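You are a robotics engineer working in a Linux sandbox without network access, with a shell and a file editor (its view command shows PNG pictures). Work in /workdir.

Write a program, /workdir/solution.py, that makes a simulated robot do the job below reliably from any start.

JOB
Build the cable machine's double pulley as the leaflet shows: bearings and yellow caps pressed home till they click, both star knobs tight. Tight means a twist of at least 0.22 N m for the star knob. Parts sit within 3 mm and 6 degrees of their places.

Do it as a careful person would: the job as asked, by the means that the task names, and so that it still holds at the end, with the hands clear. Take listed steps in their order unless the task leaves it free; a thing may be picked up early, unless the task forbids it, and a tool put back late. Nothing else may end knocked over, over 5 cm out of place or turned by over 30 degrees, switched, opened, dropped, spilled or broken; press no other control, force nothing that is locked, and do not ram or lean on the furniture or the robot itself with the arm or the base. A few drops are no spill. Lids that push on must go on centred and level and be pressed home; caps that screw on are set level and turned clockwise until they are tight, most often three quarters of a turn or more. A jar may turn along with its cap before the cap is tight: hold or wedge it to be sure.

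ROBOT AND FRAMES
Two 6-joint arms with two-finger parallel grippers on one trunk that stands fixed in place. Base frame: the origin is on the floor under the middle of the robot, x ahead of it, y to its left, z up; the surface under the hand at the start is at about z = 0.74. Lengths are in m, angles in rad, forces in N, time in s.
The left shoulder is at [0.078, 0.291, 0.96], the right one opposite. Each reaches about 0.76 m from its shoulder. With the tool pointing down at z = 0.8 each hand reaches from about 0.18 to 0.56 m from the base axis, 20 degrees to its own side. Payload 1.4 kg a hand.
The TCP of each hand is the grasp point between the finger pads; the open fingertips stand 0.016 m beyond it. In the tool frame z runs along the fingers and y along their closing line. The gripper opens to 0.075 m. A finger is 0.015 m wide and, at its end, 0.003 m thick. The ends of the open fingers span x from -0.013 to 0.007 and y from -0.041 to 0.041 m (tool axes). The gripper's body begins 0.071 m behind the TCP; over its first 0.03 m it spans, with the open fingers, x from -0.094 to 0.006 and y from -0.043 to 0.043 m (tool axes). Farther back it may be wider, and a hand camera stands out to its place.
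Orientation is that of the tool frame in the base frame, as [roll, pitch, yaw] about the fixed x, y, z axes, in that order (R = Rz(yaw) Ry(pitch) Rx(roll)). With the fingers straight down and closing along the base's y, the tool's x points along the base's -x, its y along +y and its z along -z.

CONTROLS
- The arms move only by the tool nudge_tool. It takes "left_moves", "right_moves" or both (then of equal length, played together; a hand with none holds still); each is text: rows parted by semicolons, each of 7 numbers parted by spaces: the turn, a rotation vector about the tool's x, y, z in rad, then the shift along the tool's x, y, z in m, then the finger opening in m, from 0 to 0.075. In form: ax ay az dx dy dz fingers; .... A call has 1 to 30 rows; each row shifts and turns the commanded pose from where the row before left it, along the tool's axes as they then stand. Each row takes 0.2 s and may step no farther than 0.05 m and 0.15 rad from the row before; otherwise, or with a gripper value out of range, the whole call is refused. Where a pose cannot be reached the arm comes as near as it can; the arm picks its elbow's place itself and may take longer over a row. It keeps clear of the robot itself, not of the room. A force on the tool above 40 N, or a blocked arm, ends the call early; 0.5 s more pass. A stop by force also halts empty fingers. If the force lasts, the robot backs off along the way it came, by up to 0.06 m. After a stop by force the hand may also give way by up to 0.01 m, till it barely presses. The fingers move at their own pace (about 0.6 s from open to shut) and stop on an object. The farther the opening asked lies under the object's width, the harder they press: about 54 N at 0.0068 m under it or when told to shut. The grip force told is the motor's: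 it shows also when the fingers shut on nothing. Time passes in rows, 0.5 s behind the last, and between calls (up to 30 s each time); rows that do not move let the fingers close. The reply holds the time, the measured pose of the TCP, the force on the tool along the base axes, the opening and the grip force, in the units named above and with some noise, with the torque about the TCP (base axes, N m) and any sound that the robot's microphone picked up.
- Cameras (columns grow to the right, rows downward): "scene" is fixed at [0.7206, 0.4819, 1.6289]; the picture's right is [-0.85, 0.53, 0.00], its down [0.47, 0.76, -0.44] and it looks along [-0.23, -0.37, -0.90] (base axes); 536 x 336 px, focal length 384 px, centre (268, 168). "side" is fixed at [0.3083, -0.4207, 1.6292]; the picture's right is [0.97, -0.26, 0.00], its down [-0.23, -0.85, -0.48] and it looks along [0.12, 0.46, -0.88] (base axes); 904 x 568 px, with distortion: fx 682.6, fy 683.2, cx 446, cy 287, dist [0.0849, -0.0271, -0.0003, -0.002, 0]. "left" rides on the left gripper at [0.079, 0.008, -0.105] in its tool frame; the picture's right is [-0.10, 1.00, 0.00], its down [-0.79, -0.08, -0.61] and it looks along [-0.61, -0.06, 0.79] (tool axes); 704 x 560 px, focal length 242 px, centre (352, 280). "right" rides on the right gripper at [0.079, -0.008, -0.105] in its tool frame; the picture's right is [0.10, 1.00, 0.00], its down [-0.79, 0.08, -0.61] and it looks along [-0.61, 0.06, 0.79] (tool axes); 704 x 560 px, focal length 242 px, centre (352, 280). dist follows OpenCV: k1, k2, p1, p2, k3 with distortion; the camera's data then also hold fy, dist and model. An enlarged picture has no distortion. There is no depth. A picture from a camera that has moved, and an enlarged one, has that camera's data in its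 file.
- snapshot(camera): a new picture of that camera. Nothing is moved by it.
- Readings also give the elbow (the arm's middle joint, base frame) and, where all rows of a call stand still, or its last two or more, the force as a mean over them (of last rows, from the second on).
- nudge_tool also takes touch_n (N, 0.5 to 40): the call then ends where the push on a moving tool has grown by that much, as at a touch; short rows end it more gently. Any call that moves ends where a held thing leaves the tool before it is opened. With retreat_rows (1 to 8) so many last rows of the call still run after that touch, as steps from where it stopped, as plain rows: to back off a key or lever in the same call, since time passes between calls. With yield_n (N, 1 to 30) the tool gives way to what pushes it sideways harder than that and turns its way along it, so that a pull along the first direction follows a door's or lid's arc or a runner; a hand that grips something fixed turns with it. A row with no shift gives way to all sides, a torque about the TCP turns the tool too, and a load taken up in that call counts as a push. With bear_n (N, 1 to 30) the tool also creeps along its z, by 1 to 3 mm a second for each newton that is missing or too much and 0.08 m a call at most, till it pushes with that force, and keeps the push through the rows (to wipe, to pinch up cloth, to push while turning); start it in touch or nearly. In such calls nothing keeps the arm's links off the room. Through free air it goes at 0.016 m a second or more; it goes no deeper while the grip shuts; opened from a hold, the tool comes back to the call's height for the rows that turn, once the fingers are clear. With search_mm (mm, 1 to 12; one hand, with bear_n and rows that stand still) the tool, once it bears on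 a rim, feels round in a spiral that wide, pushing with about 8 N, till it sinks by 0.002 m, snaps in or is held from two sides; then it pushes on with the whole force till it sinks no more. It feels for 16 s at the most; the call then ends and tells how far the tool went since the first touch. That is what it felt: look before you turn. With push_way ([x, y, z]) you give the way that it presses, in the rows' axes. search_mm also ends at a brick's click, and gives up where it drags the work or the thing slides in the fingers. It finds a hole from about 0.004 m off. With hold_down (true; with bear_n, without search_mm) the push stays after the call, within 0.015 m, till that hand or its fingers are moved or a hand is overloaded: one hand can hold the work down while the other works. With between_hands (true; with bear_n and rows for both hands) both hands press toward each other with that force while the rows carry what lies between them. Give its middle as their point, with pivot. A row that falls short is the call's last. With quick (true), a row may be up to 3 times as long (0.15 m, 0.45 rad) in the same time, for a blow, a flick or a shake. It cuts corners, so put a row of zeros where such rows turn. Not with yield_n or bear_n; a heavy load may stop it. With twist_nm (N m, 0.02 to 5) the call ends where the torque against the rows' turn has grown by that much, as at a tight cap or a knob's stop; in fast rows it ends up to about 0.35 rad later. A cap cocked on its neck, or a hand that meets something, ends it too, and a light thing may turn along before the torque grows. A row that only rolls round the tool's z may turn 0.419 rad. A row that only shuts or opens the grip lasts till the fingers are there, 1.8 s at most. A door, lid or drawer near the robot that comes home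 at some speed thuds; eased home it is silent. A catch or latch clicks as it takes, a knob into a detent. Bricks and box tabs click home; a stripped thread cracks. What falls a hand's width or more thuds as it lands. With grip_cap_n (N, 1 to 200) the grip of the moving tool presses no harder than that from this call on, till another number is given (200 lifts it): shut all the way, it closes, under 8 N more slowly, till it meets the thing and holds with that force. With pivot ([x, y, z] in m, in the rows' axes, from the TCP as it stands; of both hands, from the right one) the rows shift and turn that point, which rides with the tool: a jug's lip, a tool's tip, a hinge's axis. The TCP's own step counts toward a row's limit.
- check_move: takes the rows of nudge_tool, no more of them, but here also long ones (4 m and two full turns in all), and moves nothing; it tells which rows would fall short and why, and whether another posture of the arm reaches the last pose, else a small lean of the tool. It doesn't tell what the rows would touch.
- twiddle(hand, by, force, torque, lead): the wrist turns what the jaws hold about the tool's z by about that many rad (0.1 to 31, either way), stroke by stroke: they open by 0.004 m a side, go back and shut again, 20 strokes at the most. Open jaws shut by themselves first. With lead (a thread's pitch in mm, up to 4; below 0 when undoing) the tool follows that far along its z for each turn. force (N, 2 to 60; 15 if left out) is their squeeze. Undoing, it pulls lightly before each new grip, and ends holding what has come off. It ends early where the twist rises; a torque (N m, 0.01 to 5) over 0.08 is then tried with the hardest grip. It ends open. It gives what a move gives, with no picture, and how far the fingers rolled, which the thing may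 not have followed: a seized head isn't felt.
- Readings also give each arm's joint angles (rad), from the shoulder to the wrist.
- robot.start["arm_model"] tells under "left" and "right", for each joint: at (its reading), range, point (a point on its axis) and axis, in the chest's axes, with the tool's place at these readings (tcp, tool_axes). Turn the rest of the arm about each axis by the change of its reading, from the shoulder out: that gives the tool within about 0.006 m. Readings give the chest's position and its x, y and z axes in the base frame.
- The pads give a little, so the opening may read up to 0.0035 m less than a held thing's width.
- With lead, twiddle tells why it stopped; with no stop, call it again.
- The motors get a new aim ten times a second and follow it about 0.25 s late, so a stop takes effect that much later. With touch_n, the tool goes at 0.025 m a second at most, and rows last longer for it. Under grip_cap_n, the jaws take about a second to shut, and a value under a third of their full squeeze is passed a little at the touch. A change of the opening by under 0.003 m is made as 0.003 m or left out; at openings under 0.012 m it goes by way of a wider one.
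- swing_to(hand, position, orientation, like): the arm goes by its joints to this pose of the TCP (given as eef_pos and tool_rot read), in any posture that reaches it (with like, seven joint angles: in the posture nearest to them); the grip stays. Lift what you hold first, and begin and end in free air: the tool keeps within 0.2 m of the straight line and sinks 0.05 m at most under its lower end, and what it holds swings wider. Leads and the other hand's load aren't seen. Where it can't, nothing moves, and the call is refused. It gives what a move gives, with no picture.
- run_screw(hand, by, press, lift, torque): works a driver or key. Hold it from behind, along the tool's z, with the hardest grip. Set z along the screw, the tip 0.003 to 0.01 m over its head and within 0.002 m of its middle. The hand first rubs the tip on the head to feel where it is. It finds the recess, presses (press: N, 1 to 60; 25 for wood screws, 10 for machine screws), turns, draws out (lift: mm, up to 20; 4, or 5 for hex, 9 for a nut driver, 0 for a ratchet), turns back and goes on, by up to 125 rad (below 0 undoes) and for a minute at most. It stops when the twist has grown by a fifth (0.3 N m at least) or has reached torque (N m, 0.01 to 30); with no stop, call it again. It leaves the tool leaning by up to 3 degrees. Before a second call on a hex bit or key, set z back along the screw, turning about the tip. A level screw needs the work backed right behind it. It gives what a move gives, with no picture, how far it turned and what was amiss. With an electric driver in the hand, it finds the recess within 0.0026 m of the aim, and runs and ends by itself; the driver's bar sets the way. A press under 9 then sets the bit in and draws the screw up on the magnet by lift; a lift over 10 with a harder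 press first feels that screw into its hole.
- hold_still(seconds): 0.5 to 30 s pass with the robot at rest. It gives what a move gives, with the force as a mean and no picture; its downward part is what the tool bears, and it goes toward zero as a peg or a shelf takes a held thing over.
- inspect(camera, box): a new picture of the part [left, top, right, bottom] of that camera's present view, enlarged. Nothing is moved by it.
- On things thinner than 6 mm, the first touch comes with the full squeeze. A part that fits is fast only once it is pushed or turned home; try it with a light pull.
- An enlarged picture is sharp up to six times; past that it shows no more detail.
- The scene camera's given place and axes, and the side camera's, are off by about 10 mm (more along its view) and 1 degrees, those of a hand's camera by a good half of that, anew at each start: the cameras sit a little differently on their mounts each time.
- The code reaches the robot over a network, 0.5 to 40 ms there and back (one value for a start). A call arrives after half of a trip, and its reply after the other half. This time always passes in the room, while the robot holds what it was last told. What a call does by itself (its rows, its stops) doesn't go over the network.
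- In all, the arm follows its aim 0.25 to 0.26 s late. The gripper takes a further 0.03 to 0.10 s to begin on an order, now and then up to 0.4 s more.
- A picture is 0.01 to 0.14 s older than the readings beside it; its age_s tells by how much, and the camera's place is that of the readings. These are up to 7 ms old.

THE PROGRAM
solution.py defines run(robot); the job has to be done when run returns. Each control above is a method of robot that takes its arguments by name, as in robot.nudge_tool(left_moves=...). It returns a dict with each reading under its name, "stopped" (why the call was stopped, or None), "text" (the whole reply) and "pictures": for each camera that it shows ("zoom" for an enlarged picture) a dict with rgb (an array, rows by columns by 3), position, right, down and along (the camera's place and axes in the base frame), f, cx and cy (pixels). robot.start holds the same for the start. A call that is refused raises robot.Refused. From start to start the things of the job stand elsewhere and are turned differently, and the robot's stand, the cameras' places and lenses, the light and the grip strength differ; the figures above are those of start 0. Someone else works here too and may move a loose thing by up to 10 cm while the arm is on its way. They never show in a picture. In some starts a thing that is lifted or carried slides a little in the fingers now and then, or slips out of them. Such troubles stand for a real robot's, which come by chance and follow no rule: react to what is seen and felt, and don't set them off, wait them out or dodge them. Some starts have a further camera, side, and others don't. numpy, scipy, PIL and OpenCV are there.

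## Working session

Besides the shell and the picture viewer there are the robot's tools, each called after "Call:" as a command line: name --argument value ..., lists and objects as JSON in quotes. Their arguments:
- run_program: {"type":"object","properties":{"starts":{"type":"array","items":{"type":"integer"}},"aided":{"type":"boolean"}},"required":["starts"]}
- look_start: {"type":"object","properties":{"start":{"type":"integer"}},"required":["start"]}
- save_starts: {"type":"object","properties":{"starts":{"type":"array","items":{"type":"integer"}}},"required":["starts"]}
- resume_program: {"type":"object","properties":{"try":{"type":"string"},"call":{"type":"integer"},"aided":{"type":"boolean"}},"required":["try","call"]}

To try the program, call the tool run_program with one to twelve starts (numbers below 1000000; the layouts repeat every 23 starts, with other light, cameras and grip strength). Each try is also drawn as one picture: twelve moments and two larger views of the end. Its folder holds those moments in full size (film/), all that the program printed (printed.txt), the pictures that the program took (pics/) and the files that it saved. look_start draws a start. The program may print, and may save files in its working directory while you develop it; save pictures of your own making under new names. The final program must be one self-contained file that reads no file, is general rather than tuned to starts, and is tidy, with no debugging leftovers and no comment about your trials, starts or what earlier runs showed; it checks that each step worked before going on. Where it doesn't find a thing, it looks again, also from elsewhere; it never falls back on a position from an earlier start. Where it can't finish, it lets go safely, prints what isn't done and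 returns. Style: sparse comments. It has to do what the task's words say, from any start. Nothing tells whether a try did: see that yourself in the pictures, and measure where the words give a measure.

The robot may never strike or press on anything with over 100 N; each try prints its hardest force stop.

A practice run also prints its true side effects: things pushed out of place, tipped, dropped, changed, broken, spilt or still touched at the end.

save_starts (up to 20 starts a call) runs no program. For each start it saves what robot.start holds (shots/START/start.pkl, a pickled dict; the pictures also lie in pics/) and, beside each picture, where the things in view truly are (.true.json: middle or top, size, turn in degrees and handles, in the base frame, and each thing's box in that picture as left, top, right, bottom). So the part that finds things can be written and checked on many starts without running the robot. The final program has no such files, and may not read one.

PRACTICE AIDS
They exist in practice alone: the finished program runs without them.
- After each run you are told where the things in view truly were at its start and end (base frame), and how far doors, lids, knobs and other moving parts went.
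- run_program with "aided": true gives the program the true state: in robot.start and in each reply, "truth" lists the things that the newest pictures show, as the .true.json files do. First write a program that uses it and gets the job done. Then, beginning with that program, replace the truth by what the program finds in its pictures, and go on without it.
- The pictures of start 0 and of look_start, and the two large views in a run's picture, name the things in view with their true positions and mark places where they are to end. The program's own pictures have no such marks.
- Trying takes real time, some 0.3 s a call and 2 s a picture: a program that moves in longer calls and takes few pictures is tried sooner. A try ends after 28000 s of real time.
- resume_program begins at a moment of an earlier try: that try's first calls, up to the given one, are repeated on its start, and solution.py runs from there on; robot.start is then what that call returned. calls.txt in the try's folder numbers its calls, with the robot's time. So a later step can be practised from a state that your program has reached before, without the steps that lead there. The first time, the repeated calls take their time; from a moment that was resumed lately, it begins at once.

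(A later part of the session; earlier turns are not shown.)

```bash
        self.size = np.array(self.rgb.shape[1::-1])
        if T is None:
            U, _, V = np.linalg.svd(np.array([picture['right'], picture['down'], picture['along']]).T)
            T = pose(U @ V, picture['position'])
        self.T = T
''','''    def __init__(self, picture, T):
        self.rgb, self.f, self.T = picture['rgb'], picture['f'], T
        self.centre = np.array([picture['cx'], picture['cy']]) - 0.5
        self.size = np.array(self.rgb.shape[1::-1])
''')
s=s.replace("inside(apply(inv(T), rays), solids, 0.4 * MM)","inside(apply(inv(T), rays), solids, 0.3 * MM)")
s+='''

def told_pose(picture):
    U, _, V = np.linalg.svd(np.array([picture['right'], picture['down'], picture['along']]).T)
    return pose(U @ V, picture['position'])


def photograph(robot, camera, T, at=None, zoom=1.0):
    """A view from the camera that stands at T, enlarged round a point."""
    if zoom <= 1:
        return View(robot.snapshot(camera=camera)['pictures'][camera], T)
    lens = robot.start['pictures'][camera]
    size, X = np.array(lens['rgb'].shape[1::-1]), apply(inv(T), at)
    half = np.round(size / 2 / zoom)
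    middle = np.round(np.clip([lens['cx'], lens['cy']] + lens['f'] * X[:2] / max(X[2], 0.01), half, size - half))
    box = [int(v) for v in (*(middle - half), *(middle + half))]
    return View(robot.inspect(camera=camera, box=box)['pictures']['zoom'], T)
'''
open('p2_vision.py','w').write(s)
E
cat > p4_table.py <<'E'


# ---------------------------------------------------------------- things

def column(r, z0, z1, x=0.0):
    a = np.linspace(0, 2 * np.pi, max(10, int(r * 1200)), endpoint=False)
    return np.array([[x + r * np.cos(t), r * np.sin(t), z] for t in a for z in np.linspace(z1, z0, 2 + int((z1 - z0) / 0.007))])


def sheet(z):
    return np.array([[x, y, z] for x in np.linspace(-HALF_LENGTH, HALF_LENGTH, 32) for y in np.linspace(-HALF_WIDTH, HALF_WIDTH, 5)])


def squares(radius, step):
    a = np.arange(-radius, radius + step / 2, step)
    return np.array([[x, y, 0] for x in a for y in a])


class Kind:
    """A kind of part: its edge model, its number, its size in mm, where it is gripped and its weight in N."""

    def __init__(self, name, shape, count, radius, height, grip_height, width=None, weight=0.0, points=None):
        self.name, self.shape, self.count, self.weight = name, shape, count, weight
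        self.radius, self.height = radius * MM, height * MM
        self.grip_height, self.width = grip_height * MM, (width or 2 * radius) * MM
        self.points = column(self.radius, 0, self.height) if points is None else points
        self.solids = shape(UP)[1]


SPACER = Kind('spacer', spacer_shape, 4, 9.5, 8, 0)
SHEAVE = Kind('sheave', sheave_shape, 2, 29, 18, 0, weight=0.5)
BEARING = Kind('bearing', bearing_shape, 2, 15, 9, 0, weight=0.3)
SLEEVE = Kind('sleeve', sleeve_shape, 3, 8, 35, 22)
KNOB = Kind('star knob', knob_shape, 2, 19.8, 24, 10, 35, 0.3)
CAP = Kind('cap', cap_shape, 3, 7.45, 13.5, 2)
COVER = Kind('cover plate', cover_shape, 1, 96, 5, 0, 56, 3.9, sheet(5 * MM))
PLATE = Kind('axle plate', plate_shape, 1, 96, 60, 36, 8, 4.4, np.vstack(
    [sheet(PLATE_TOP)] + [column(5 * MM, 0, AXLE_TOP, x) for x in AXLES] + [column(4 * MM, 0, POST_TOP, x) for x in POSTS]))

# The leaflet's steps: the part, its post, and the height of its underside when it is home.
STEPS = [(kind, x, seat * MM) for kind, posts, seat in (
    (SPACER, AXLES, 4), (SHEAVE, AXLES, 12), (BEARING, AXLES, 21), (SPACER, AXLES, 30), (SLEEVE, POSTS, 4),
    (COVER, (0.0,), 39), (KNOB, AXLES, 44), (CAP, POSTS, 44)) for x in posts]

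BEAM = np.array([[x, y, z] for y in np.arange(-0.44, 0.45, 0.015)
                 for x, z in ((0.195, 0.83), (0.195, 0.85), (0.195, 0.875), (0.19, 0.9), (0.165, 0.91), (0.14, 0.91))])


class Thing:
    def __init__(self, kind, T):
        self.kind, self.T = kind, T

    def points(self):
        return apply(self.T, self.kind.points)


def clearance(side, T, opening, obstacles):
    """Room between the hand with its camera and the obstacle points, and between its rear and the table."""
    P = apply(inv(T), obstacles[norm(obstacles - T[:3, 3]) < 0.3])
    camera = apply(nominal_mount(side), [0, 0, -0.008])
    rear = apply(T, [camera] + [[x, y, -0.071] for x in (-0.094, 0.006) for y in (-0.046, 0.046)])
    return min(hand_distance(P, opening).min(initial=1), norm(P - camera).min(initial=1) - 0.02, rear[:, 2].min() - TABLE - 0.02)


def gripping(point, yaw, tilt, reach_in=None):
    """The tool pose with the fingers' low corner level with a point and their pads beside it."""
    R = facing(yaw, tilt)
    reach_in = 0.0048 * np.cos(2 * tilt) if reach_in is None else reach_in
    return pose(R, point - rz(yaw) @ [reach_in, 0, 0] - R @ TIP)


class Grasp:
    """A way to grip a thing; yaw counts from the thing's own heading."""

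    def __init__(self, arm, thing, yaw, tilt):
        self.arm, self.thing, self.yaw, self.tilt = arm, thing, yaw, tilt
        kind = thing.kind
        self.by_holes = kind is COVER and abs(np.sin(yaw)) > 0.7
        self.width, self.height = (0.073, 0.001) if self.by_holes else (kind.width, kind.grip_height)
        self.gape = min(OPEN, self.width + (0.016 if kind is KNOB else 0.012))

    def tool(self, lift=0.0, T=None):
        T = self.thing.T if T is None else T
        return gripping(T[:3, 3] + UP * (self.height + lift), heading(T) + self.yaw, self.tilt)

    def cost(self, obstacles, T=None):
        """How awkward this grip is with the thing at T; infinite where it cannot be made."""
        low, high = self.tool(0, T), self.tool(0.035, T)
        q = self.arm.solve(low, 0.05)
        if q is None or self.arm.solve(high, 0.02) is None:
            return np.inf
        room = min(clearance(self.arm.side, at, opening, obstacles)
                   for at, opening in ((low, self.width), (low, self.gape), (high, self.gape)))
        if room < 0.003:
            return np.inf
        return 0.4 * abs(q[5]) + abs(self.tilt - 0.35) + 150 * max(0.0, 0.013 - room) + 2 * max(0.0, 0.9 - q[2])


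def locate(view, kind, T, shifts, step, sigma):
    """The best fit of a kind of part among shifts of the pose T."""
    best = -1.0, T
    for yaw in {KNOB: np.arange(-4, 4) * np.pi / 24, COVER: (0, 0.04, -0.04)}.get(kind, (0,)):
        turned = changed(T, np.r_[0, 0, yaw, 0, 0, 0])
        scores = view.search(kind.shape, turned, shifts, step)
        best = max(best, (scores.max(), shifted(turned, shifts[scores.argmax()])), key=lambda b: b[0])
    return view.fit(kind.shape, best[1], sigma, [2.5 * step, 0.0012, 0.0006, 0.0004])


# ---------------------------------------------------------------- the table top

class Ground:
    """Where the table top is, from its colour in a picture."""
    CELL = 0.005
    X, Y = np.arange(0.1, 1.0, CELL), np.arange(-0.9, 0.9, CELL)

    def __init__(self, view, things):
        cells = np.dstack([*np.meshgrid(self.X, self.Y, indexing='ij'), np.full((len(self.X), len(self.Y)), TABLE)])
        colour = sample(view.features, view.project(cells))
        tint = colour[..., 1:] / (colour[..., :1] + 5)
        taken = np.zeros(cells.shape[:2], np.uint8)
        for thing in things:
            taken[self.cell(thing.points())] = 1
        away = cv2.distanceTransform(1 - taken, cv2.DIST_L2, 5) * self.CELL
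        around = (away > 0.025) & (away < 0.05)
        top = norm(tint - np.median(tint[around], axis=0)) < 0.09
        top &= (colour[..., 0] > 0.4 * np.median(colour[around][:, 0])) & view.shows(cells)
        top = cv2.morphologyEx((top | (away < 0.03)).astype(np.uint8), cv2.MORPH_CLOSE, np.ones((5, 5)))
        self.inland = cv2.distanceTransform(top, cv2.DIST_L2, 5) * self.CELL

    def cell(self, P):
        return tuple(np.clip(np.round((P[..., k] - axis[0]) / self.CELL).astype(int), 0, len(axis) - 1)
                     for k, axis in enumerate((self.X, self.Y)))

    def margin(self, P):
        """The least distance of the points from the edge of the table top."""
        return self.inland[self.cell(P)].min()
E
cat > p5_job.py <<'E'


# ---------------------------------------------------------------- the job

WORK_TILTS = np.radians([20, 16, 24, 27])
FAR_TILTS = np.radians([20, 28, 36, 43, 49, 54])
RESTING = [0.008, 0.008, 0.3, 0.02, 0.02, 0.006]
TIGHT = 0.5


class Job:
    def __init__(self, robot):
        self.robot = robot
        self.calibration = Calibration()
        self.arms = [Arm(robot, side, self.calibration) for side in SIGN]
        self.plate, self.ground = None, None
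        self.loose, self.mounted = [], []
        self.last_update = {}

    # ------------------------------------------------------------ moving about

    def stack(self):
        return [Thing(kind, self.plate.T @ pose(p=(x, 0, z))) for kind, x, z in self.mounted]

    def obstacles(self, but=None):
        things = [self.plate] + self.loose + self.stack()
        return np.vstack([BEAM] + [thing.points() for thing in things if thing is not but])

    def safe_height(self, arm):
        """The height of the fingertips at which they and their load pass over everything."""
        top = self.obstacles(arm.load)[len(BEAM):, 2].max()
        return top + (arm.load.kind.grip_height + 0.016 if arm.load else 0.025)

    @staticmethod
    def raised(arm, T, height):
        """T lifted till the fingertips are at a height, and drawn in as far as the arm's reach asks."""
        T = shifted(T, UP * max(0.0, height - apply(T, TIP)[2]))
        inward = rz(bearing_from(arm.side, T[:3, 3])) @ [-0.005, 0, 0]
        for k in range(20):
            if arm.solve(shifted(T, k * inward), 0.01) is not None:
                return shifted(T, k * inward)
        return T

    def lift(self, arm):
        T = self.raised(arm, arm.tool(), self.safe_height(arm))
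        if norm(change(T, arm.tool())) > 0.004:
            arm.follow(arm.straight(T, 0.01), free=False)

    def travel(self, arm, T, opening=None):
        """Up, across and down to T, with the other arm out of the way."""
        for other in self.arms:
            if other is not arm:
                self.park(other)
        self.cross(arm, T, opening)

    def cross(self, arm, T, opening=None):
        self.lift(arm)
        if not arm.load:
            arm.swing(arm.q)
        height = self.safe_height(arm)
        end = self.raised(arm, T, height)
        a, b = arm.q, arm.need(end)
        n = int(2 + max(norm(end[:3, 3] - arm.tool()[:3, 3]) / 0.025, np.abs(b - a).max() / 0.09))
        path = []
        for s in np.linspace(0, 1, n + 1)[1:]:
            q = a + (b - a) * (s - 0.6 * np.sin(2 * np.pi * s) / (2 * np.pi))
            via = self.raised(arm, arm.tool(q), height)
            for _ in range(20):
                if s < 1 and clearance(arm.side, via, OPEN / 2, BEAM) < 0:
                    via = shifted(via, [0.005, 0, 0])
            lifted = arm.solve(via)
            path.append(q if lifted is None else lifted)
        if norm(change(T, end)) > 0.001:
            path += [path[-1]] + arm.straight(T, 0.012, end)
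        arm.follow(path, opening)

    @staticmethod
    def parking(arm):
        azimuth = 0.9 * SIGN[arm.side]
        return pose(facing(azimuth, 0.2), SHOULDER[arm.side] + rz(azimuth) @ [0.3, 0, 0.04])

    def park(self, arm):
        if norm(arm.tool()[:3, 3] - self.parking(arm)[:3, 3]) > 0.05:
            self.cross(arm, self.parking(arm))

    # ------------------------------------------------------------ looking

    def view(self, arm, at, zoom):
        view = arm.look(at, zoom)
        view.screens = [(thing.T, thing.kind.solids) for thing in self.stack()]
        if arm.load:
            view.screens.append((arm.tool() @ arm.in_hand, arm.load.kind.solids))
        return view

    def see_fingers(self, arm):
        for _ in range(3):
            view = arm.look(apply(arm.tool(), [0, 0, 0.004]), 2.4)
            view.T, view.hand = self.calibration.mount(arm.side), None
            shape, shifts = finger_shape(arm.width), squares(0.012, 0.001) @ view.T[:3, :3].T
            start = pose(p=shifts[view.search(shape, pose(), shifts, 0.001).argmax()])
            match = view.fit(shape, start, [0.01] * 3 + [0.006] * 3, [0.004, 0.002, 0.001, 0.0005], pose())
            if match.quality > 0.7:
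                return self.calibration.see_fingers(arm.side, view, match)
            arm.follow(arm.straight(shifted(arm.tool(), [0.02, -0.04 * SIGN[arm.side], 0]), 0.02))
        raise Failed(f'the {arm.side} fingers are not seen')

    def fit_plate(self, view, T, doubt, reaches):
        covered = any(kind is COVER for kind, _, _ in self.mounted)
        view.screens[:len(self.mounted)] = [(T @ pose(p=(x, 0, z)), kind.solids) for kind, x, z in self.mounted]
        sigma = [0.006 + doubt] * 2 + [0.1] + [0.02] * 2 + [0.004 + 0.2 * doubt]
        shape = covered_plate_shape if covered else plate_shape
        if reaches[0] > 0.005:
            shifts = squares(0.02 + 0.3 * doubt, 0.002)
            T = shifted(T, shifts[view.search(shape, T, shifts, 0.002).argmax()])
        return view.fit(shape, T, sigma, reaches, on_table(*T[:2, 3], heading(T)))

    def see_plate(self, arm, at=None, zoom=2.2, doubt=0.0):
        """Measures the axle plate as this arm sees it now."""
        view = self.view(arm, apply(self.plate.T, [0, 0, 0.02]) if at is None else at, zoom)
        match = self.fit_plate(view, self.plate.T, doubt, [0.003, 0.0015, 0.0006])
        for yaw in (0, 0.05, -0.05, 0.1, -0.1):
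            if match.quality < (0.7 if yaw == 0 else 0.6):
                T = on_table(*self.plate.T[:2, 3], heading(self.plate.T) + yaw)
                other = self.fit_plate(view, T, doubt, [0.008, 0.005, 0.003, 0.0015, 0.0006])
                match = max(match, other, key=lambda m: m.quality * np.sqrt(m.count))
        if norm(change(match.T, self.plate.T)[3:]) > 0.001:
            match = self.fit_plate(view, match.T, doubt, [0.001, 0.0006])
        log('plate', arm.side, 'q %.2f n %d' % (match.quality, match.count), f1(change(match.T, self.plate.T)))
        if match.quality < 0.45 or match.count < 30:
            raise Failed('the axle plate is not seen')
        self.plate.T = match.T
        moved = change(match.T, self.calibration.plate())
        if norm(moved[3:5]) > 0.004 + doubt or abs(moved[2]) > 0.025 + doubt:
            self.calibration.plate_moved(match.T, 0.03, 0.1)
        if match.quality > 0.65 and arm.weight < 2 and np.abs(arm.q - self.last_update.get(arm.side, 9)).max() > 0.06:
            self.last_update[arm.side] = arm.q
            self.calibration.see_plate(arm.side, arm.q, view, match)
            correction = self.calibration.camera(arm.side, arm.q) @ inv(view.T)
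            self.plate.T, view.T = correction @ match.T, correction @ view.T
            view.screens, view.hand = [(correction @ T, solids) for T, solids in view.screens], (arm.tool(), arm.width)
        return view

    def see_thing(self, arm, thing, radius, zoom):
        """Measures a loose part near where it is believed to be."""
        kind = thing.kind
        view = self.view(arm, apply(thing.T, [0, 0, kind.height / 2]), zoom)
        step = 0.002 if kind.radius > 0.02 else 0.001
        match = locate(view, kind, thing.T, squares(radius, step), step, RESTING)
        log('thing', kind.name, 'q %.2f n %d' % (match.quality, match.count), f1(change(match.T, thing.T)), f1(match.T[:3, 3]))
        if match.quality < 0.55:
            raise Failed(f'the {kind.name} is not where it was')
        thing.T = match.T

    def see_load(self, arm):
        """Measures how the part lies in the fingers, in which it may have slid or pivoted."""
        kind, tool = arm.load.kind, arm.tool()
        if abs(arm.width - arm.held_width) > 0.003:
            raise Failed(f'the {kind.name} has left the fingers')
        T = tool @ arm.in_hand
        view = arm.look(apply(T, [0, 0, kind.height / 2]), np.clip(0.11 / (kind.radius + 0.3 * kind.height + 0.006), 1.5, 6))
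        sigma = [0.03, 0.03, 0.1, 0.003, 0.003, 0.003]
        match = view.fit(kind.shape, T, sigma, [0.002, 0.001, 0.0005, 0.0003])
        pads, shifts = tool @ pose(p=[0, 0, 0.012]), squares(0.008, 0.001)[:, [0, 2, 1]] @ tool[:3, :3].T
        for pivot in (0, 0.15, -0.15, 0.3, -0.3):
            if match.quality < 0.65:
                other = locate(view, kind, pads @ pose(ry(pivot)) @ inv(pads) @ T, shifts, 0.001, sigma)
                match = max(match, other, key=lambda m: m.quality * np.sqrt(m.count))
        log('load', kind.name, 'q %.2f n %d' % (match.quality, match.count), f1(change(inv(tool) @ match.T, arm.in_hand)), 'w %.1f' % (arm.width * 1e3))
        if match.quality < 0.5:
            raise Failed(f'the {kind.name} is not seen in the hand')
        arm.in_hand = inv(tool) @ match.T

    def see_post(self, view, x):
        """The top of a post in the plate's axes."""
        match = view.fit(post_shape(x), self.plate.T, [1e-4] * 3 + [5e-4, 5e-4, 1e-4], [0.001, 0.0005])
        offset = apply(inv(self.plate.T), match.T[:3, 3]) * [1, 1, 0] * (match.quality > 0.6 and match.count > 25)
        log('post', 'q %.2f n %d' % (match.quality, match.count), f1(offset))
        return offset + [x, 0, AXLE_TOP if x in AXLES else POST_TOP]

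    def see_mounted(self, arm, kind, x, seat):
        """How far above its seat the part on a post is, or None where it is not there."""
        self.mounted.append((kind, x, seat))
        try:
            view = self.see_plate(arm, apply(self.plate.T, [x, 0, 0.03]), 2.4)
        finally:
            self.mounted.pop()
        view.screens[-1] = self.plate.T, PLATE.solids
        shifts = np.arange(-0.001, AXLE_TOP - seat, 0.001)[:, None] * UP
        match = locate(view, kind, self.plate.T @ pose(p=(x, 0, seat)), shifts, 0.001, [0.02, 0.02, 0.3, 5e-4, 5e-4, 0.005])
        place = apply(inv(self.plate.T), match.T[:3, 3]) - [x, 0, seat]
        log('mounted', kind.name, 'q %.2f n %d' % (match.quality, match.count), f1(place), f1(match.T[:3, 2]))
        return place[2] if match.quality > 0.55 and norm(place[:2]) < 0.002 else None

    # ------------------------------------------------------------ picking up and putting down

    def grasps(self, arm, thing, tilts, for_mounting=False):
        """Ways to grip a thing, as (cost, grasp), the best first."""
        kind, obstacles = thing.kind, self.obstacles(thing)
        yaws = np.radians(np.arange(0, 360, {KNOB: 60, COVER: 180 if for_mounting else 90}.get(kind, 15)))
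        if kind is PLATE:
            obstacles = np.vstack([obstacles, apply(thing.T, kind.points[norm(kind.points[:, :2]) > 0.01])])
        options = [Grasp(arm, thing, yaw, tilt) for tilt in tilts for yaw in yaws]
        costs = [grasp.cost(obstacles) + grasp.by_holes for grasp in options]
        return [(costs[i], options[i]) for i in np.argsort(costs) if np.isfinite(costs[i])]

    def pick(self, grasp):
        arm, thing, kind = grasp.arm, grasp.thing, grasp.thing.kind
        log('PICK', kind.name, arm.side, 'yaw %.0f tilt %.0f' % (np.degrees(wrap(grasp.yaw + heading(thing.T))), np.degrees(grasp.tilt)), f1(thing.T[:3, 3]))

        def measure(radius, zoom):
            if kind is PLATE:
                self.see_plate(arm)
            else:
                self.see_thing(arm, thing, radius, zoom)

        zoom = np.clip(0.075 / (kind.radius + 0.3 * kind.height + 0.006), 1.4, 5)
        over = kind.height - grasp.height + 0.007
        self.travel(arm, self.raised(arm, grasp.tool(over + 0.025), TABLE + 0.07), grasp.gape)
        measure(0.03, min(zoom, 3.0))
        arm.follow(arm.straight(self.raised(arm, grasp.tool(over), 0)))
        measure(0.004, zoom)
        gap = 0.007 if grasp.by_holes else 0.004
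        if not grasp.by_holes:
            arm.trim(self.raised(arm, grasp.tool(over), 0), TIP, 0, (1.5 * MM, 4 * MM, 1))
        arm.follow(arm.straight(arm.tool(arm.poised(grasp.tool(), gap)), 0.006))
        arm.trim(grasp.tool(), TIP, gap, (0.5 * MM if grasp.by_holes else 0.8 * MM, 1.8 * MM, 1))
        arm.dip(apply(arm.tool(), TIP)[2] - apply(grasp.tool(), TIP)[2] + (0.002 if grasp.height < 0.0015 else 0))
        log('at', f1(apply(inv(thing.T) @ arm.tool(), TIP)))
        arm.relax()
        arm.set_opening(grasp.width - (0.008 if kind.weight > 2 else 0.006))
        log('grip w %.1f f %.0f' % (arm.width * 1e3, arm.grip))
        if abs(arm.width - grasp.width + 0.001) > 0.0035 or arm.grip < 6:
            arm.set_opening(grasp.gape)
            raise Failed(f'the {kind.name} is not between the fingers')
        arm.load, arm.in_hand, arm.held_width = thing, inv(arm.tool()) @ thing.T, arm.width
        arm.in_hand[1, 3], arm.weight = 0, kind.weight
        if kind is not PLATE:
            self.loose.remove(thing)

    def let_go(self, arm):
        arm.weight = 0.0
        arm.relax()
        arm.set_opening(min(OPEN, arm.width + (0.016 if arm.load.kind is KNOB else 0.011)))
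        arm.load = None

    def put_down(self, arm, T):
        """Sets the load on the table at the pose T."""
        thing = arm.load
        log('PUT', thing.kind.name, f1(T[:3, 3]), heading(T))
        goal = T @ inv(arm.in_hand)
        self.travel(arm, shifted(goal, 0.02 * UP))
        arm.follow(arm.straight(shifted(goal, 0.004 * UP), 0.005), free=False)
        arm.dip(apply(arm.tool(), TIP)[2] - apply(goal, TIP)[2] + 0.006)
        T = arm.tool() @ arm.in_hand
        log('down', f1(T[:3, 3]), 'w %.1f' % (arm.width * 1e3))
        thing.T = on_table(*T[:2, 3], heading(T))
        self.let_go(arm)
        if thing is not self.plate:
            self.loose.append(thing)
        self.lift(arm)

    def free_places(self, thing, yaws, room):
        """Poses on the table at which the thing would have room on all sides."""
        others = cKDTree(self.obstacles(thing)[len(BEAM):, :2])
        outline = np.unique(thing.kind.points * [1, 1, 0], axis=0)[::3]
        for x in np.arange(0.265, 0.62, 0.025):
            for y in np.arange(-0.6, 0.61, 0.025):
                for yaw in yaws:
                    P = apply(on_table(x, y, yaw), outline)
                    if self.ground.margin(P) > 0.025 and others.query(P[:, :2])[0].min() > room:
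                        yield on_table(x, y, yaw)

    def carry(self, thing, grasps, places):
        """Moves a thing to the first of the places that one of the grasps can serve."""
        obstacles = self.obstacles(thing)
        for T in places:
            turns = (0, np.pi) if thing.kind in (PLATE, COVER) else np.radians(np.arange(0, 360, 20))
            options = [(cost + grasp.cost(obstacles, T @ pose(rz(yaw))), i, yaw)
                       for i, (cost, grasp) in enumerate(grasps) for yaw in turns]
            cost, i, yaw = min(options, default=(np.inf, 0, 0))
            if cost < np.inf:
                self.pick(grasps[i][1])
                return self.put_down(grasps[i][1].arm, T @ pose(rz(yaw)))
        raise Failed(f'there is no way to move the {thing.kind.name}')

    def bring(self, thing, workers):
        """Puts a thing down where one of the workers can take it well."""
        grasps = sum((self.grasps(arm, thing, FAR_TILTS)[:4] for arm in self.arms), [])
        is_cover = thing.kind is COVER
        obstacles = self.obstacles(thing)

        def effort(T):
            stretch = min(abs(norm((T[:3, 3] - SHOULDER[arm.side])[:2]) - 0.43) for arm in workers)
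            return stretch + 0.3 * norm(T[:3, 3] - thing.T[:3, 3])

        def handy(T):
            return any(Grasp(arm, thing, yaw, WORK_TILTS[0]).cost(obstacles, T) < 0.8 for arm in workers
                       for yaw in ((0, np.pi) if is_cover else [bearing_from(arm.side, T[:3, 3])]))

        places = sorted(self.free_places(thing, np.radians(np.arange(0, 180, 22.5)) if is_cover else [0], 0.03), key=effort)
        self.carry(thing, grasps, filter(handy, places))

    # ------------------------------------------------------------ the work place

    @staticmethod
    def serves(arm, T):
        """Whether an arm can work on all posts of the plate at T."""
        def fits(x, yaw, height):
            tool = gripping(apply(T, [x, 0, height]), heading(T) + yaw, WORK_TILTS[0])
            return arm.solve(tool, 0.15) is not None and clearance(arm.side, tool, OPEN, BEAM) > 0.01
        return any(all(fits(x, yaw, height) for x in POSTS[::2] for height in (0.1, 0.005)) for yaw in (0, np.pi))

    def set_up(self):
        """Stands the axle plate where the arms can best work on it."""
        if all(self.serves(arm, self.plate.T) for arm in self.arms):
            return
        reach = {arm: [norm((thing.T[:3, 3] - SHOULDER[arm.side])[:2]) < 0.56 for thing in self.loose] for arm in self.arms}

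        def effort(T):
            workers = [arm for arm in self.arms if norm((T[:3, 3] - SHOULDER[arm.side])[:2]) < 0.53 and self.serves(arm, T)]
            if not workers:
                return np.inf
            far = np.sum(~np.any([reach[arm] for arm in workers], axis=0))
            stretch = max(abs(norm((T[:3, 3] - SHOULDER[arm.side])[:2]) - 0.38) for arm in workers)
            return far + 10 * stretch + 2 * norm(T[:3, 3] - self.plate.T[:3, 3]) + 20 * max(0.0, 0.3 - T[0, 3])

        places = [(effort(T), T) for T in self.free_places(self.plate, np.radians(np.arange(0, 180, 15)), 0.022)]
        log('stations', len(places), sorted(round(e, 2) for e, _ in places)[:5], 'now', effort(self.plate.T))
        places = sorted((place for place in places if place[0] < effort(self.plate.T) - 1), key=lambda place: place[0])
        if places:
            grasps = sum((self.grasps(arm, self.plate, FAR_TILTS)[:12] for arm in self.arms), [])
            self.carry(self.plate, grasps, (T for _, T in places))
            self.see_plate(self.active(), doubt=0.02)

    def active(self):
        return max(self.arms, key=lambda arm: norm(arm.tool()[:3, 3] - self.parking(arm)[:3, 3]))

    # ------------------------------------------------------------ mounting

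    def post_yaw(self, arm, kind, x, seat, tilt):
        """The best heading of the hand at a post, from the plate's long axis, as (cost, yaw)."""
        heights = seat + kind.grip_height, AXLE_TOP + kind.grip_height + 0.02
        openings = kind.width, min(OPEN, kind.width + 0.012)
        obstacles, options = self.obstacles(), [(np.inf, 0)]
        local = apply(inv(self.plate.T), obstacles) - [x, 0, 0]
        obstacles = obstacles[(norm(local[:, :2]) > 0.006) & (local[:, 2] > heights[0] + (0.01 if kind is BEARING else 0.002))]
        for swing in (0,) if kind is COVER else np.radians([0, -8, 8, -16, 16, -25, 25]):
            for yaw in (swing, swing + np.pi):
                poses = [gripping(apply(self.plate.T, [x, 0, h]), heading(self.plate.T) + yaw, tilt) for h in heights]
                joints = [arm.solve(T, 0.08) for T in poses]
                if all(q is not None for q in joints):
                    room = min(clearance(arm.side, T, opening, obstacles) for T in poses for opening in openings)
                    if room > 0.002:
                        options.append((0.3 * abs(joints[0][5]) + 0.5 * abs(swing) + 100 * max(0.0, 0.012 - room), yaw))
        return min(options)

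    def fetch(self, kind, x, seat):
        """Picks up a part of this kind with an arm that can mount it."""
        for _ in range(4):
            at_post = {(arm, tilt): self.post_yaw(arm, kind, x, seat, tilt)[0] for arm in self.arms for tilt in WORK_TILTS}
            workers = [arm for arm in self.arms if at_post[arm, WORK_TILTS[0]] < np.inf]
            things = [thing for thing in self.loose if thing.kind is kind]
            if not workers or not things:
                break
            options = [(cost + at_post[arm, grasp.tilt] + 0.1 * (arm is not self.active()), grasp) for arm in workers
                       for thing in things for cost, grasp in self.grasps(arm, thing, WORK_TILTS, True)]
            cost, grasp = min(options, key=lambda option: option[0], default=(np.inf, None))
            if cost < np.inf:
                self.pick(grasp)
                return grasp.arm
            self.bring(min(things, key=lambda thing: norm(thing.T[:3, 3] - self.plate.T[:3, 3])), workers)
        raise Failed(f'no {kind.name} can be fetched')

    def over_post(self, arm, place, yaw):
        """The tool pose that holds the load upright with its underside at a place on the plate."""
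        R = facing(heading(self.plate.T) + yaw, np.arcsin(-arm.in_hand[0, 2]))
        R = turn(np.cross(R @ arm.in_hand[:3, 2], self.plate.T[:3, 2])) @ R
        if arm.load.kind is COVER:
            R = rz(wrap(heading(self.plate.T) - heading(R @ arm.in_hand[:3, :3]), np.pi)) @ R
        return pose(R, apply(self.plate.T, place) - R @ arm.in_hand[:3, 3])

    def base(self, arm):
        """The load's underside in the plate's axes."""
        return apply(inv(self.plate.T) @ arm.tool(), arm.in_hand[:3, 3])

    def thread(self, arm, x, seat):
        """Lowers the load over the post at x as far as it goes freely."""
        kind = arm.load.kind
        self.lift(arm)
        self.see_load(arm)
        cost, yaw = self.post_yaw(arm, kind, x, seat, np.arcsin(-arm.in_hand[0, 2]))
        log('THREAD', kind.name, x, 'cost %.2f yaw %.0f' % (cost, np.degrees(yaw)), f1(arm.in_hand[:3, 3]), f1(arm.in_hand[:3, 2]))
        if cost == np.inf:
            raise Failed(f'the {kind.name} lies badly in the fingers')
        top = np.array([x, 0, AXLE_TOP if x in AXLES or kind is COVER else POST_TOP])
        aside = [0, 0.06 * np.sign(self.plate.T[0, 1]), 0] if kind is COVER else 0
        self.travel(arm, self.over_post(arm, top + aside + 0.025 * UP, yaw))
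        view = self.see_plate(arm, apply(self.plate.T, top - 0.02 * UP), 1.6 if kind is COVER else 2.2)
        if kind is not COVER:
            top = self.see_post(view, x)
        self.see_load(arm)
        if kind is COVER:
            arm.follow(arm.straight(self.over_post(arm, top + 0.015 * UP, yaw), 0.01))
        gap, tolerance = 2.5 * MM, (0.3 * MM, 1.4 * MM, 0.005 if kind is COVER else 1)
        for probe in ((0, 0), (0, 0), (1, 0), (-1, 0), (0, 1), (0, -1), (2, 0), (-2, 0)):
            mouth, point = top + rz(yaw) @ [*probe, -0.4] * MM, arm.in_hand[:3, 3]
            arm.follow(arm.straight(arm.tool(arm.poised(self.over_post(arm, mouth, yaw), gap + 0.001)), 0.008))
            for _ in range(3):
                self.see_plate(arm, apply(self.plate.T, top - 0.015 * UP), 1.6 if kind is COVER else 2.2)
                before = arm.tool()
                arm.trim(self.over_post(arm, mouth, yaw), point, gap, tolerance)
                if norm(apply(arm.tool(), point) - apply(before, point)) < 0.0015:
                    break
            log('aligned', probe, f1(arm.miss(self.over_post(arm, mouth, yaw), point, gap)[0]), f1(self.base(arm) - top))
            arm.dip(self.base(arm)[2] - top[2] + 0.0045)
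            log('dipped', f1(self.base(arm) - top))
            if self.base(arm)[2] > top[2] - 0.002:
                arm.dip(0.004)
                log('again', f1(self.base(arm) - top))
            if self.base(arm)[2] < top[2] - 0.002:
                break
            self.see_plate(arm, apply(self.plate.T, top - 0.015 * UP))
            log('blocked', f1(self.base(arm) - top))
            arm.follow(arm.straight(shifted(arm.tool(), 0.008 * UP), 0.004), free=False)
            self.see_load(arm)
        else:
            raise Failed(f'the {kind.name} does not go on its post')
        while True:
            height = self.base(arm)[2]
            goal = max(seat - 0.002, height - (0.007 if kind in (KNOB, CAP) or height > top[2] - 0.008 else 0.02))
            arm.follow(arm.straight(self.over_post(arm, [*top[:2], goal], yaw), 0.005), free=False)
            log('sunk', f1(self.base(arm) - [x, 0, seat]), arm.wrench[3:])
            if self.base(arm)[2] < seat + 0.0015 or self.base(arm)[2] > height - 0.002:
                break
        self.calibration.plate_moved(self.plate.T, 0.002, 0.02)
        return yaw

    def press(self, arm, kind, x, seat, yaw, proud):
        """Presses the part on a post down with the fingertips till it clicks."""
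        def above(height):
            return gripping(apply(self.plate.T, [x, 0, seat + kind.height + height]), heading(self.plate.T) + yaw, WORK_TILTS[0], 0)

        arm.follow(arm.straight(above(max(proud + 0.01, AXLE_TOP - seat - kind.height + 0.005))), 0.019 if kind is BEARING else 0.0)
        self.see_plate(arm, apply(self.plate.T, [x, 0, 0.04]))
        arm.follow(arm.straight(arm.tool(arm.poised(above(proud), 0.004)), 0.008))
        arm.trim(above(proud), TIP, 0.004, (0.7 * MM, 2 * MM, 1))
        arm.dip(apply(arm.tool(), TIP)[2] - apply(above(proud), TIP)[2] + 0.002)
        clicks = arm.clicks
        try:
            for force in (8, 15, 21, 26, 30):
                arm.bear(force)
                log('press', force, f1(apply(inv(self.plate.T) @ arm.tool(), TIP) - [x, 0, seat + kind.height]), arm.wrench[3:], arm.clicks - clicks)
                if arm.clicks > clicks:
                    break
        except Stopped:
            pass
        arm.relax()
        log('eased', f1(apply(inv(self.plate.T) @ arm.tool(), TIP) - [x, 0, seat + kind.height]))
        self.lift(arm)

    def mount(self, kind, x, seat):
        arm = self.fetch(kind, x, seat)
        yaw = self.thread(arm, x, seat)
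        if kind is KNOB:
            self.screw(arm, x, seat)
        self.let_go(arm)
        self.lift(arm)
        proud = self.see_mounted(arm, kind, x, seat)
        if proud is not None and kind in (BEARING, CAP):
            self.press(arm, kind, x, seat, yaw, proud)
            proud = self.see_mounted(arm, kind, x, seat)
        if proud is None or proud > 0.002:
            log('NOT HOME', kind.name, proud)
        self.mounted.append((kind, x, seat))

    def build(self):
        for step in STEPS[len(self.mounted):]:
            checkpoint(self)
            self.mount(*step)
E
sed -i 's/^from scipy.spatial.transform import Rotation/from scipy.spatial import cKDTree\nfrom scipy.spatial.transform import Rotation/' p1_core.py
sed -i 's/self.load, self.in_hand, self.weight = None, None, 0.0/self.load, self.in_hand, self.held_width, self.weight = None, None, None, 0.0/' p3_arm.py
cat > hooks.py <<'E'


# ================= development hooks
import pickle, time, sys, re, base64, traceback
np.set_printoptions(precision=4, suppress=True, linewidth=170)
LOG = []; PICS = []; CALLS = [0]; T0 = time.time()
def f1(v, k=1e3): return '[' + ' '.join('%.1f' % x for x in np.ravel(v) * k) + ']'
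_out = open('out.txt', 'w')
def log(*a):
    print('%d/%d' % (CALLS[0], len(PICS)), *a, file=_out); _out.flush()
class Counting:
    def __init__(s, r): s.r = r; s.start = r.start; s.Refused = r.Refused; s.time = 0
    def __getattr__(s, k):
        def f(**kw):
            try: r = getattr(s.r, k)(**kw)
            except s.Refused as e: log('   ! REFUSED', k, str(e)[:200]); raise
            finally: CALLS[0] += 1
            s.time = r.get('time', s.time)
            if k in ('nudge_tool', 'swing_to', 'twiddle'):
                extra = [l for l in r['text'].split('\n') if not re.match(r'(time|chest|stops so far|(left|right)(_| joints allow))', l)]
                if extra: log('   !', ' | '.join(extra)[:260])
            return r
        return f
_play = Arm.play
def _logged(self, aims, openings=None, **o):
    q0, a0 = self.q.copy(), self.aim.copy()
    try: _play(self, aims, openings, **o)
    finally:
        LOG.append(dict(side=self.side, q0=q0, a0=a0, aims=np.array(aims), q=self.q.copy(), w=self.width, g=self.opening, wrench=self.wrench, by=sys._getframe(1).f_code.co_name, call=CALLS[0], tool=self.tool()))
Arm.play = _logged
_photograph = photograph
def photograph(robot, camera, T, at=None, zoom=1.0):
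    v = _photograph(robot, camera, T, at, zoom); v.no = len(PICS)
    PICS.append(dict(side=camera, f=v.f, centre=v.centre, T=v.T, fits=[], call=CALLS[0]))
    cv2.imwrite('v%03d.jpg' % v.no, v.rgb[:, :, ::-1], [1, 97])
    return v
_fit = View.fit
_names = lambda solids: next((k.name for k in NAMES.values() if k.solids is solids), None)
def _fitted(self, shape, T, sigma, reaches, prior=None):
    m = _fit(self, shape, T, sigma, reaches, prior)
    if hasattr(self, 'no'): PICS[self.no]['fits'].append(dict(shape=shape.__name__, T0=T, T=m.T, quality=m.quality, count=m.count, sigma=sigma, reaches=reaches, screens=[(T, _names(s)) for T, s in self.screens], cam=self.T, hand=self.hand))
    return m
View.fit = _fitted
NAMES = {'axle spacer': SPACER, 'cable sheave': SHEAVE, 'ball bearing': BEARING, 'guard sleeve': SLEEVE, 'star knob': KNOB, 'post cap': CAP, 'cover plate': COVER, 'axle plate': PLATE}
class _Pickler(pickle.Pickler):
    def persistent_id(s, o):
        if isinstance(o, Kind): return ('kind', o.name)
        if isinstance(o, Counting): return ('robot', 0)
        if isinstance(o, type) and globals().get(o.__name__) is o and o.__module__ == Job.__module__: return ('class', o.__name__)
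def checkpoint(job):
    log('CHECKPOINT', len(job.mounted), 'sim %.0f real %.0f cpu %.0f' % (job.robot.time, time.time() - T0, time.process_time()))
    with open('cp%04d.pkl' % CALLS[0], 'wb') as f: _Pickler(f).dump((CALLS[0], job, job.robot.start['pictures']))
    dump()
def restore(robot, data):
    import io
    class U(pickle.Unpickler):
        def persistent_load(s, p): return robot if p[0] == 'robot' else globals()[p[1]] if p[0] == 'class' else next(k for k in NAMES.values() if k.name == p[1])
    CALLS[0], job, pictures = U(io.BytesIO(data)).load(); robot.start = dict(robot.start, pictures=pictures)
    return job
def dump(): pickle.dump(dict(LOG=LOG, PICS=PICS), open('log.pkl', 'wb'))
def from_truth(job):
    T = job.robot.snapshot(camera='scene')['truth'] + job.robot.start['truth']; out = []
    for t in T:
        k = NAMES[t['name']]; c = t['centre']
        if not any(o.kind is k and norm(o.T[:2, 3] - c[:2]) < .005 for o in out):
            out.append(Thing(k, on_table(c[0], c[1], np.radians(t['yaw']) if k in (PLATE, COVER, KNOB) else 0, .014 if k is COVER else 0)))
    job.plate = [o for o in out if o.kind is PLATE][0]; job.loose = [o for o in out if o.kind is not PLATE]
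E
cat > e4.py <<'E'
def start_up(robot):
    job=Job(robot);cal=job.calibration
    for a in job.arms: a.swing(ik(a.side,job.parking(a)))
    from_truth(job);cal.plate_moved(job.plate.T,.03,.1)
    S=told_pose(robot.start['pictures']['scene']);v=photograph(robot,'scene',S);job.ground=Ground(v,job.loose+[job.plate])
    cv2.imwrite('ground.png',np.uint8(np.clip(job.ground.inland*4000,0,255)))
    pickle.dump([(t.kind.name,t.T) for t in job.loose+[job.plate]],open('truth.pkl','wb'))
    for x in(.36,.6):
        for y in(-.25,.05,.35): photograph(robot,'scene',S,[x,y,TABLE],3)
    for a in job.arms:
        first=True
        for r,z,dy,tilt in((.3,.96,0,.3),(.42,.88,-.7,.25),(.4,.88,.7,.1),(.46,.86,0,.35)):
            az=bearing_from(a.side,job.plate.T[:3,3]);r=min(r,norm((job.plate.T[:3,3]-SHOULDER[a.side])[:2]))
            T=pose(facing(az+dy,tilt),[*(SHOULDER[a.side]+rz(az)@[r,0,0])[:2],z]);job.travel(a,T)
            if first: job.see_fingers(a)
            d=norm(job.plate.T[:3,3]-cal.camera(a.side,a.q)[:3,3])
            job.see_plate(a,None,np.clip(d*8,1.5,4),.05 if first else .02)
            if first: a.look(apply(a.tool(),[-.0,0,.2]),1.5)
            first=False
    log(f1(cal.x))
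    return job
RESUME=None
def run(robot):
  robot=Counting(robot)
  try:
    if RESUME: job=restore(robot,open(RESUME,'rb').read())
    else: job=start_up(robot);checkpoint(job);job.set_up()
    job.build()
    for a in job.arms: job.park(a)
  except Exception:
    log(traceback.format_exc()[-900:])
  finally: dump()
E
./mk.sh hooks.py e4.py; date
```

```text
1439 ../solution.py
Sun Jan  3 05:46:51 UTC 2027
```

Call:
run_program --starts '[0,2,5,7]' --aided true

```text
start 0: the program ran to its end; ended at 109 s after 66 calls; force stops 0; side effects: none; picture: runs/012_start0/film.png
truly, at the start (base frame, m): axle plate middle [0.417, 0.072, 0.77], turned 5.0 degrees; axle spacer middle [0.66, 0.389, 0.744], turned 80.0 degrees; axle spacer middle [0.537, 0.415, 0.744], turned -82.0 degrees; cable sheave middle [0.378, 0.289, 0.749], turned 163.0 degrees; axle spacer middle [0.385, 0.161, 0.744], turned 104.0 degrees; axle spacer middle [0.57, 0.069, 0.744], turned 14.0 degrees; cable sheave middle [0.51, 0.176, 0.749], turned 15.0 degrees; guard sleeve middle [0.303, -0.021, 0.757], turned 18.0 degrees; guard sleeve middle [0.469, -0.016, 0.757], turned -133.0 degrees; guard sleeve middle [0.537, -0.251, 0.757], turned -175.0 degrees; cover plate middle [0.655, 0.116, 0.756], turned -94.0 degrees; ball bearing middle [0.623, 0.253, 0.744], turned -138.0 degrees; star knob middle [0.571, -0.136, 0.752], turned 52.0 degrees; ball bearing middle [0.565, 0.328, 0.744], turned 137.0 degrees; star knob middle [0.406, -0.257, 0.752], turned 115.0 degrees; post cap middle [0.614, -0.258, 0.747], turned -130.0 degrees
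truly, at the end (base frame, m): axle plate middle [0.362, -0.002, 0.77], turned -91.0 degrees; axle spacer middle [0.66, 0.389, 0.744], turned 80.0 degrees; axle spacer middle [0.617, 0.398, 0.744], turned -82.0 degrees; cable sheave middle [0.378, 0.289, 0.749], turned 163.0 degrees; axle spacer middle [0.385, 0.161, 0.744], turned 104.0 degrees; axle spacer middle [0.57, 0.069, 0.744], turned 14.0 degrees; cable sheave middle [0.51, 0.176, 0.749], turned 15.0 degrees; guard sleeve middle [0.303, -0.021, 0.757], turned 18.0 degrees; guard sleeve middle [0.469, -0.016, 0.757], turned -133.0 degrees; guard sleeve middle [0.537, -0.251, 0.757], turned -175.0 degrees; cover plate middle [0.655, 0.116, 0.756], turned -94.0 degrees; ball bearing middle [0.623, 0.253, 0.744], turned -138.0 degrees; star knob middle [0.571, -0.136, 0.752], turned 52.0 degrees; ball bearing middle [0.565, 0.328, 0.744], turned 137.0 degrees; star knob middle [0.406, -0.257, 0.752], turned 115.0 degrees; post cap middle [0.614, -0.258, 0.747], turned -130.0 degrees

start 2: the program ran to its end; ended at 173 s after 132 calls; force stops 0; side effects: none; picture: runs/012_start2/film.png
truly, at the start (base frame, m): axle plate middle [0.486, 0.064, 0.77], turned -86.0 degrees; axle spacer middle [0.567, 0.224, 0.744], turned -60.0 degrees; axle spacer middle [0.364, 0.057, 0.744], turned 26.0 degrees; cable sheave middle [0.563, 0.31, 0.749], turned 54.0 degrees; axle spacer middle [0.276, 0.228, 0.744], turned 97.0 degrees; axle spacer middle [0.49, 0.188, 0.744], turned 20.0 degrees; cable sheave middle [0.54, 0.462, 0.749], turned -61.0 degrees; guard sleeve middle [0.573, -0.107, 0.757], turned -168.0 degrees; guard sleeve middle [0.381, -0.185, 0.757], turned 97.0 degrees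; guard sleeve middle [0.622, -0.207, 0.757], turned 51.0 degrees; cover plate middle [0.646, 0.083, 0.756], turned -92.0 degrees; ball bearing middle [0.379, 0.138, 0.744], turned 17.0 degrees; star knob middle [0.349, -0.009, 0.752], turned -15.0 degrees; ball bearing middle [0.648, 0.268, 0.744], turned 4.0 degrees; star knob middle [0.645, -0.275, 0.752], turned -174.0 degrees; post cap middle [0.671, -0.151, 0.747], turned -162.0 degrees
truly, at the end (base frame, m): axle plate middle [0.434, 0.002, 0.77], turned -91.0 degrees; axle spacer middle [0.567, 0.224, 0.744], turned -60.0 degrees; axle spacer middle [0.364, 0.057, 0.744], turned 26.0 degrees; cable sheave middle [0.563, 0.31, 0.749], turned 54.0 degrees; axle spacer middle [0.276, 0.228, 0.744], turned 97.0 degrees; axle spacer middle [0.434, 0.043, 0.749], turned -55.0 degrees; cable sheave middle [0.54, 0.462, 0.749], turned -61.0 degrees; guard sleeve middle [0.573, -0.107, 0.757], turned -168.0 degrees; guard sleeve middle [0.381, -0.185, 0.757], turned 97.0 degrees; guard sleeve middle [0.622, -0.207, 0.757], turned 51.0 degrees; cover plate middle [0.646, 0.083, 0.756], turned -92.0 degrees; ball bearing middle [0.379, 0.138, 0.744], turned 17.0 degrees; star knob middle [0.349, -0.009, 0.752], turned -15.0 degrees; ball bearing middle [0.648, 0.268, 0.744], turned 4.0 degrees; star knob middle [0.645, -0.275, 0.752], turned -174.0 degrees; post cap middle [0.671, -0.151, 0.747], turned -162.0 degrees

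start 5: the program ran to its end; ended at 35 s after 34 calls; force stops 0; side effects: none; picture: runs/012_start5/film.png
truly, at the start (base frame, m): axle plate middle [0.337, 0.344, 0.77], turned -134.0 degrees; axle spacer middle [0.536, 0.272, 0.744], turned 87.0 degrees; axle spacer middle [0.242, 0.698, 0.744], turned 122.0 degrees; cable sheave middle [0.204, 0.56, 0.749], turned 171.0 degrees; axle spacer middle [0.42, 0.728, 0.744], turned 137.0 degrees; axle spacer middle [0.128, 0.68, 0.744], turned 179.0 degrees; cable sheave middle [0.426, 0.587, 0.749], turned -44.0 degrees; guard sleeve middle [0.459, 0.063, 0.757], turned 177.0 degrees; guard sleeve middle [0.623, 0.313, 0.757], turned 155.0 degrees; guard sleeve middle [0.654, 0.291, 0.757], turned 110.0 degrees; cover plate middle [0.514, 0.459, 0.756], turned -42.0 degrees; ball bearing middle [0.481, 0.292, 0.744], turned -171.0 degrees; star knob middle [0.343, 0.117, 0.752], turned -109.0 degrees; ball bearing middle [0.217, 0.335, 0.744], turned 96.0 degrees; star knob middle [0.5, 0.364, 0.752], turned -29.0 degrees; post cap middle [0.584, 0.157, 0.747], turned -90.0 degrees
truly, at the end (base frame, m): axle plate middle [0.337, 0.344, 0.77], turned -134.0 degrees; axle spacer middle [0.536, 0.272, 0.744], turned 87.0 degrees; axle spacer middle [0.242, 0.698, 0.744], turned 122.0 degrees; cable sheave middle [0.204, 0.56, 0.749], turned 171.0 degrees; axle spacer middle [0.42, 0.728, 0.744], turned 137.0 degrees; axle spacer middle [0.128, 0.68, 0.744], turned 179.0 degrees; cable sheave middle [0.426, 0.587, 0.749], turned -44.0 degrees; guard sleeve middle [0.459, 0.063, 0.757], turned 177.0 degrees; guard sleeve middle [0.623, 0.313, 0.757], turned 155.0 degrees; guard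 sleeve middle [0.654, 0.291, 0.757], turned 110.0 degrees; cover plate middle [0.514, 0.459, 0.756], turned -42.0 degrees; ball bearing middle [0.481, 0.292, 0.744], turned -171.0 degrees; star knob middle [0.343, 0.117, 0.752], turned -109.0 degrees; ball bearing middle [0.217, 0.335, 0.744], turned 96.0 degrees; star knob middle [0.5, 0.364, 0.752], turned -29.0 degrees; post cap middle [0.584, 0.157, 0.747], turned -90.0 degrees

start 7: the program ran to its end; ended at 14 s after 18 calls; force stops 0; side effects: none; picture: runs/012_start7/film.png
truly, at the start (base frame, m): axle plate middle [0.559, 0.056, 0.77], turned -93.0 degrees; axle spacer middle [0.669, 0.283, 0.744], turned -79.0 degrees; axle spacer middle [0.461, 0.188, 0.744], turned -139.0 degrees; cable sheave middle [0.445, 0.286, 0.749], turned 146.0 degrees; axle spacer middle [0.388, 0.044, 0.744], turned 172.0 degrees; axle spacer middle [0.564, 0.207, 0.744], turned 150.0 degrees; cable sheave middle [0.748, 0.315, 0.749], turned 112.0 degrees; guard sleeve middle [0.499, -0.049, 0.757], turned -74.0 degrees; guard sleeve middle [0.515, -0.327, 0.757], turned -159.0 degrees; guard sleeve middle [0.657, -0.326, 0.757], turned 35.0 degrees; cover plate middle [0.682, 0.149, 0.756], turned -92.0 degrees; ball bearing middle [0.567, 0.487, 0.744], turned 119.0 degrees; star knob middle [0.48, 0.076, 0.752], turned 100.0 degrees; ball bearing middle [0.505, 0.41, 0.744], turned -130.0 degrees; star knob middle [0.471, -0.214, 0.752], turned -86.0 degrees; post cap middle [0.476, -0.263, 0.747], turned 8.0 degrees
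truly, at the end (base frame, m): axle plate middle [0.559, 0.056, 0.77], turned -93.0 degrees; axle spacer middle [0.669, 0.283, 0.744], turned -79.0 degrees; axle spacer middle [0.461, 0.188, 0.744], turned -139.0 degrees; cable sheave middle [0.445, 0.286, 0.749], turned 146.0 degrees; axle spacer middle [0.388, 0.044, 0.744], turned 172.0 degrees; axle spacer middle [0.564, 0.207, 0.744], turned 150.0 degrees; cable sheave middle [0.748, 0.315, 0.749], turned 112.0 degrees; guard sleeve middle [0.499, -0.049, 0.757], turned -74.0 degrees; guard sleeve middle [0.515, -0.327, 0.757], turned -159.0 degrees; guard sleeve middle [0.657, -0.326, 0.757], turned 35.0 degrees; cover plate middle [0.682, 0.149, 0.756], turned -92.0 degrees; ball bearing middle [0.567, 0.487, 0.744], turned 119.0 degrees; star knob middle [0.48, 0.076, 0.752], turned 100.0 degrees; ball bearing middle [0.505, 0.41, 0.744], turned -130.0 degrees; star knob middle [0.471, -0.214, 0.752], turned -86.0 degrees; post cap middle [0.476, -0.263, 0.747], turned 8.0 degrees
```

```bash
cd /workdir; for s in 0 2 5 7; do echo == $s; wc -l runs/012_start$s/out.txt; tail -n 14 runs/012_start$s/out.txt | cut -c1-170; done
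```

```text
== 0
45 runs/012_start0/out.txt
    arm = self.fetch(kind, x, seat)
  File "solution.py", line 1230, in fetch
    self.pick(grasp)
    ~~~~~~~~~^^^^^^^
  File "solution.py", line 1082, in pick
    measure(0.004, zoom)
    ~~~~~~~^^^^^^^^^^^^^
  File "solution.py", line 1075, in measure
    self.see_thing(arm, thing, radius, zoom)
    ~~~~~~~~~~~~~~^^^^^^^^^^^^^^^^^^^^^^^^^^
  File "solution.py", line 1012, in see_thing
    raise Failed(f'the {kind.name} is not where it was')
<run_path>.Failed: the spacer is not where it was

== 2
94 runs/012_start2/out.txt
    job.build()
    ~~~~~~~~~^^
  File "solution.py", line 1340, in build
    self.mount(*step)
    ~~~~~~~~~~^^^^^^^
  File "solution.py", line 1323, in mount
    arm = self.fetch(kind, x, seat)
  File "solution.py", line 1230, in fetch
    self.pick(grasp)
    ~~~~~~~~~^^^^^^^
  File "solution.py", line 1095, in pick
    raise Failed(f'the {kind.name} is not between the fingers')
<run_path>.Failed: the spacer is not between the fingers

== 5
17 runs/012_start5/out.txt
24/13 plate left q 0.83 n 356 [2.0 -0.3 -2.9 0.9 -0.8 0.2]
30/15 plate right q 0.83 n 349 [-0.3 52.2 16.8 -31.2 0.1 -10.6]
34/17 plate right q 0.39 n 161 [0.1 -3.6 -5.4 0.4 -1.1 -0.6]
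34/17 Traceback (most recent call last):
  File "solution.py", line 1434, in run
    else: job=start_up(robot);checkpoint(job);job.set_up()
              ~~~~~~~~^^^^^^^
  File "solution.py", line 1424, in start_up
    job.see_plate(a,None,np.clip(d*8,1.5,4),.05 if first else .02)
    ~~~~~~~~~~~~~^^^^^^^^^^^^^^^^^^^^^^^^^^^^^^^^^^^^^^^^^^^^^^^^^
  File "solution.py", line 991, in see_plate
    raise Failed('the axle plate is not seen')
<run_path>.Failed: the axle plate is not seen

== 7
11 runs/012_start7/out.txt
18/10 Traceback (most recent call last):
  File "solution.py", line 1434, in run
    else: job=start_up(robot);checkpoint(job);job.set_up()
              ~~~~~~~~^^^^^^^
  File "solution.py", line 1422, in start_up
    if first: job.see_fingers(a)
              ~~~~~~~~~~~~~~~^^^
  File "solution.py", line 966, in see_fingers
    raise Failed(f'the {arm.side} fingers are not seen')
<run_path>.Failed: the left fingers are not seen
```

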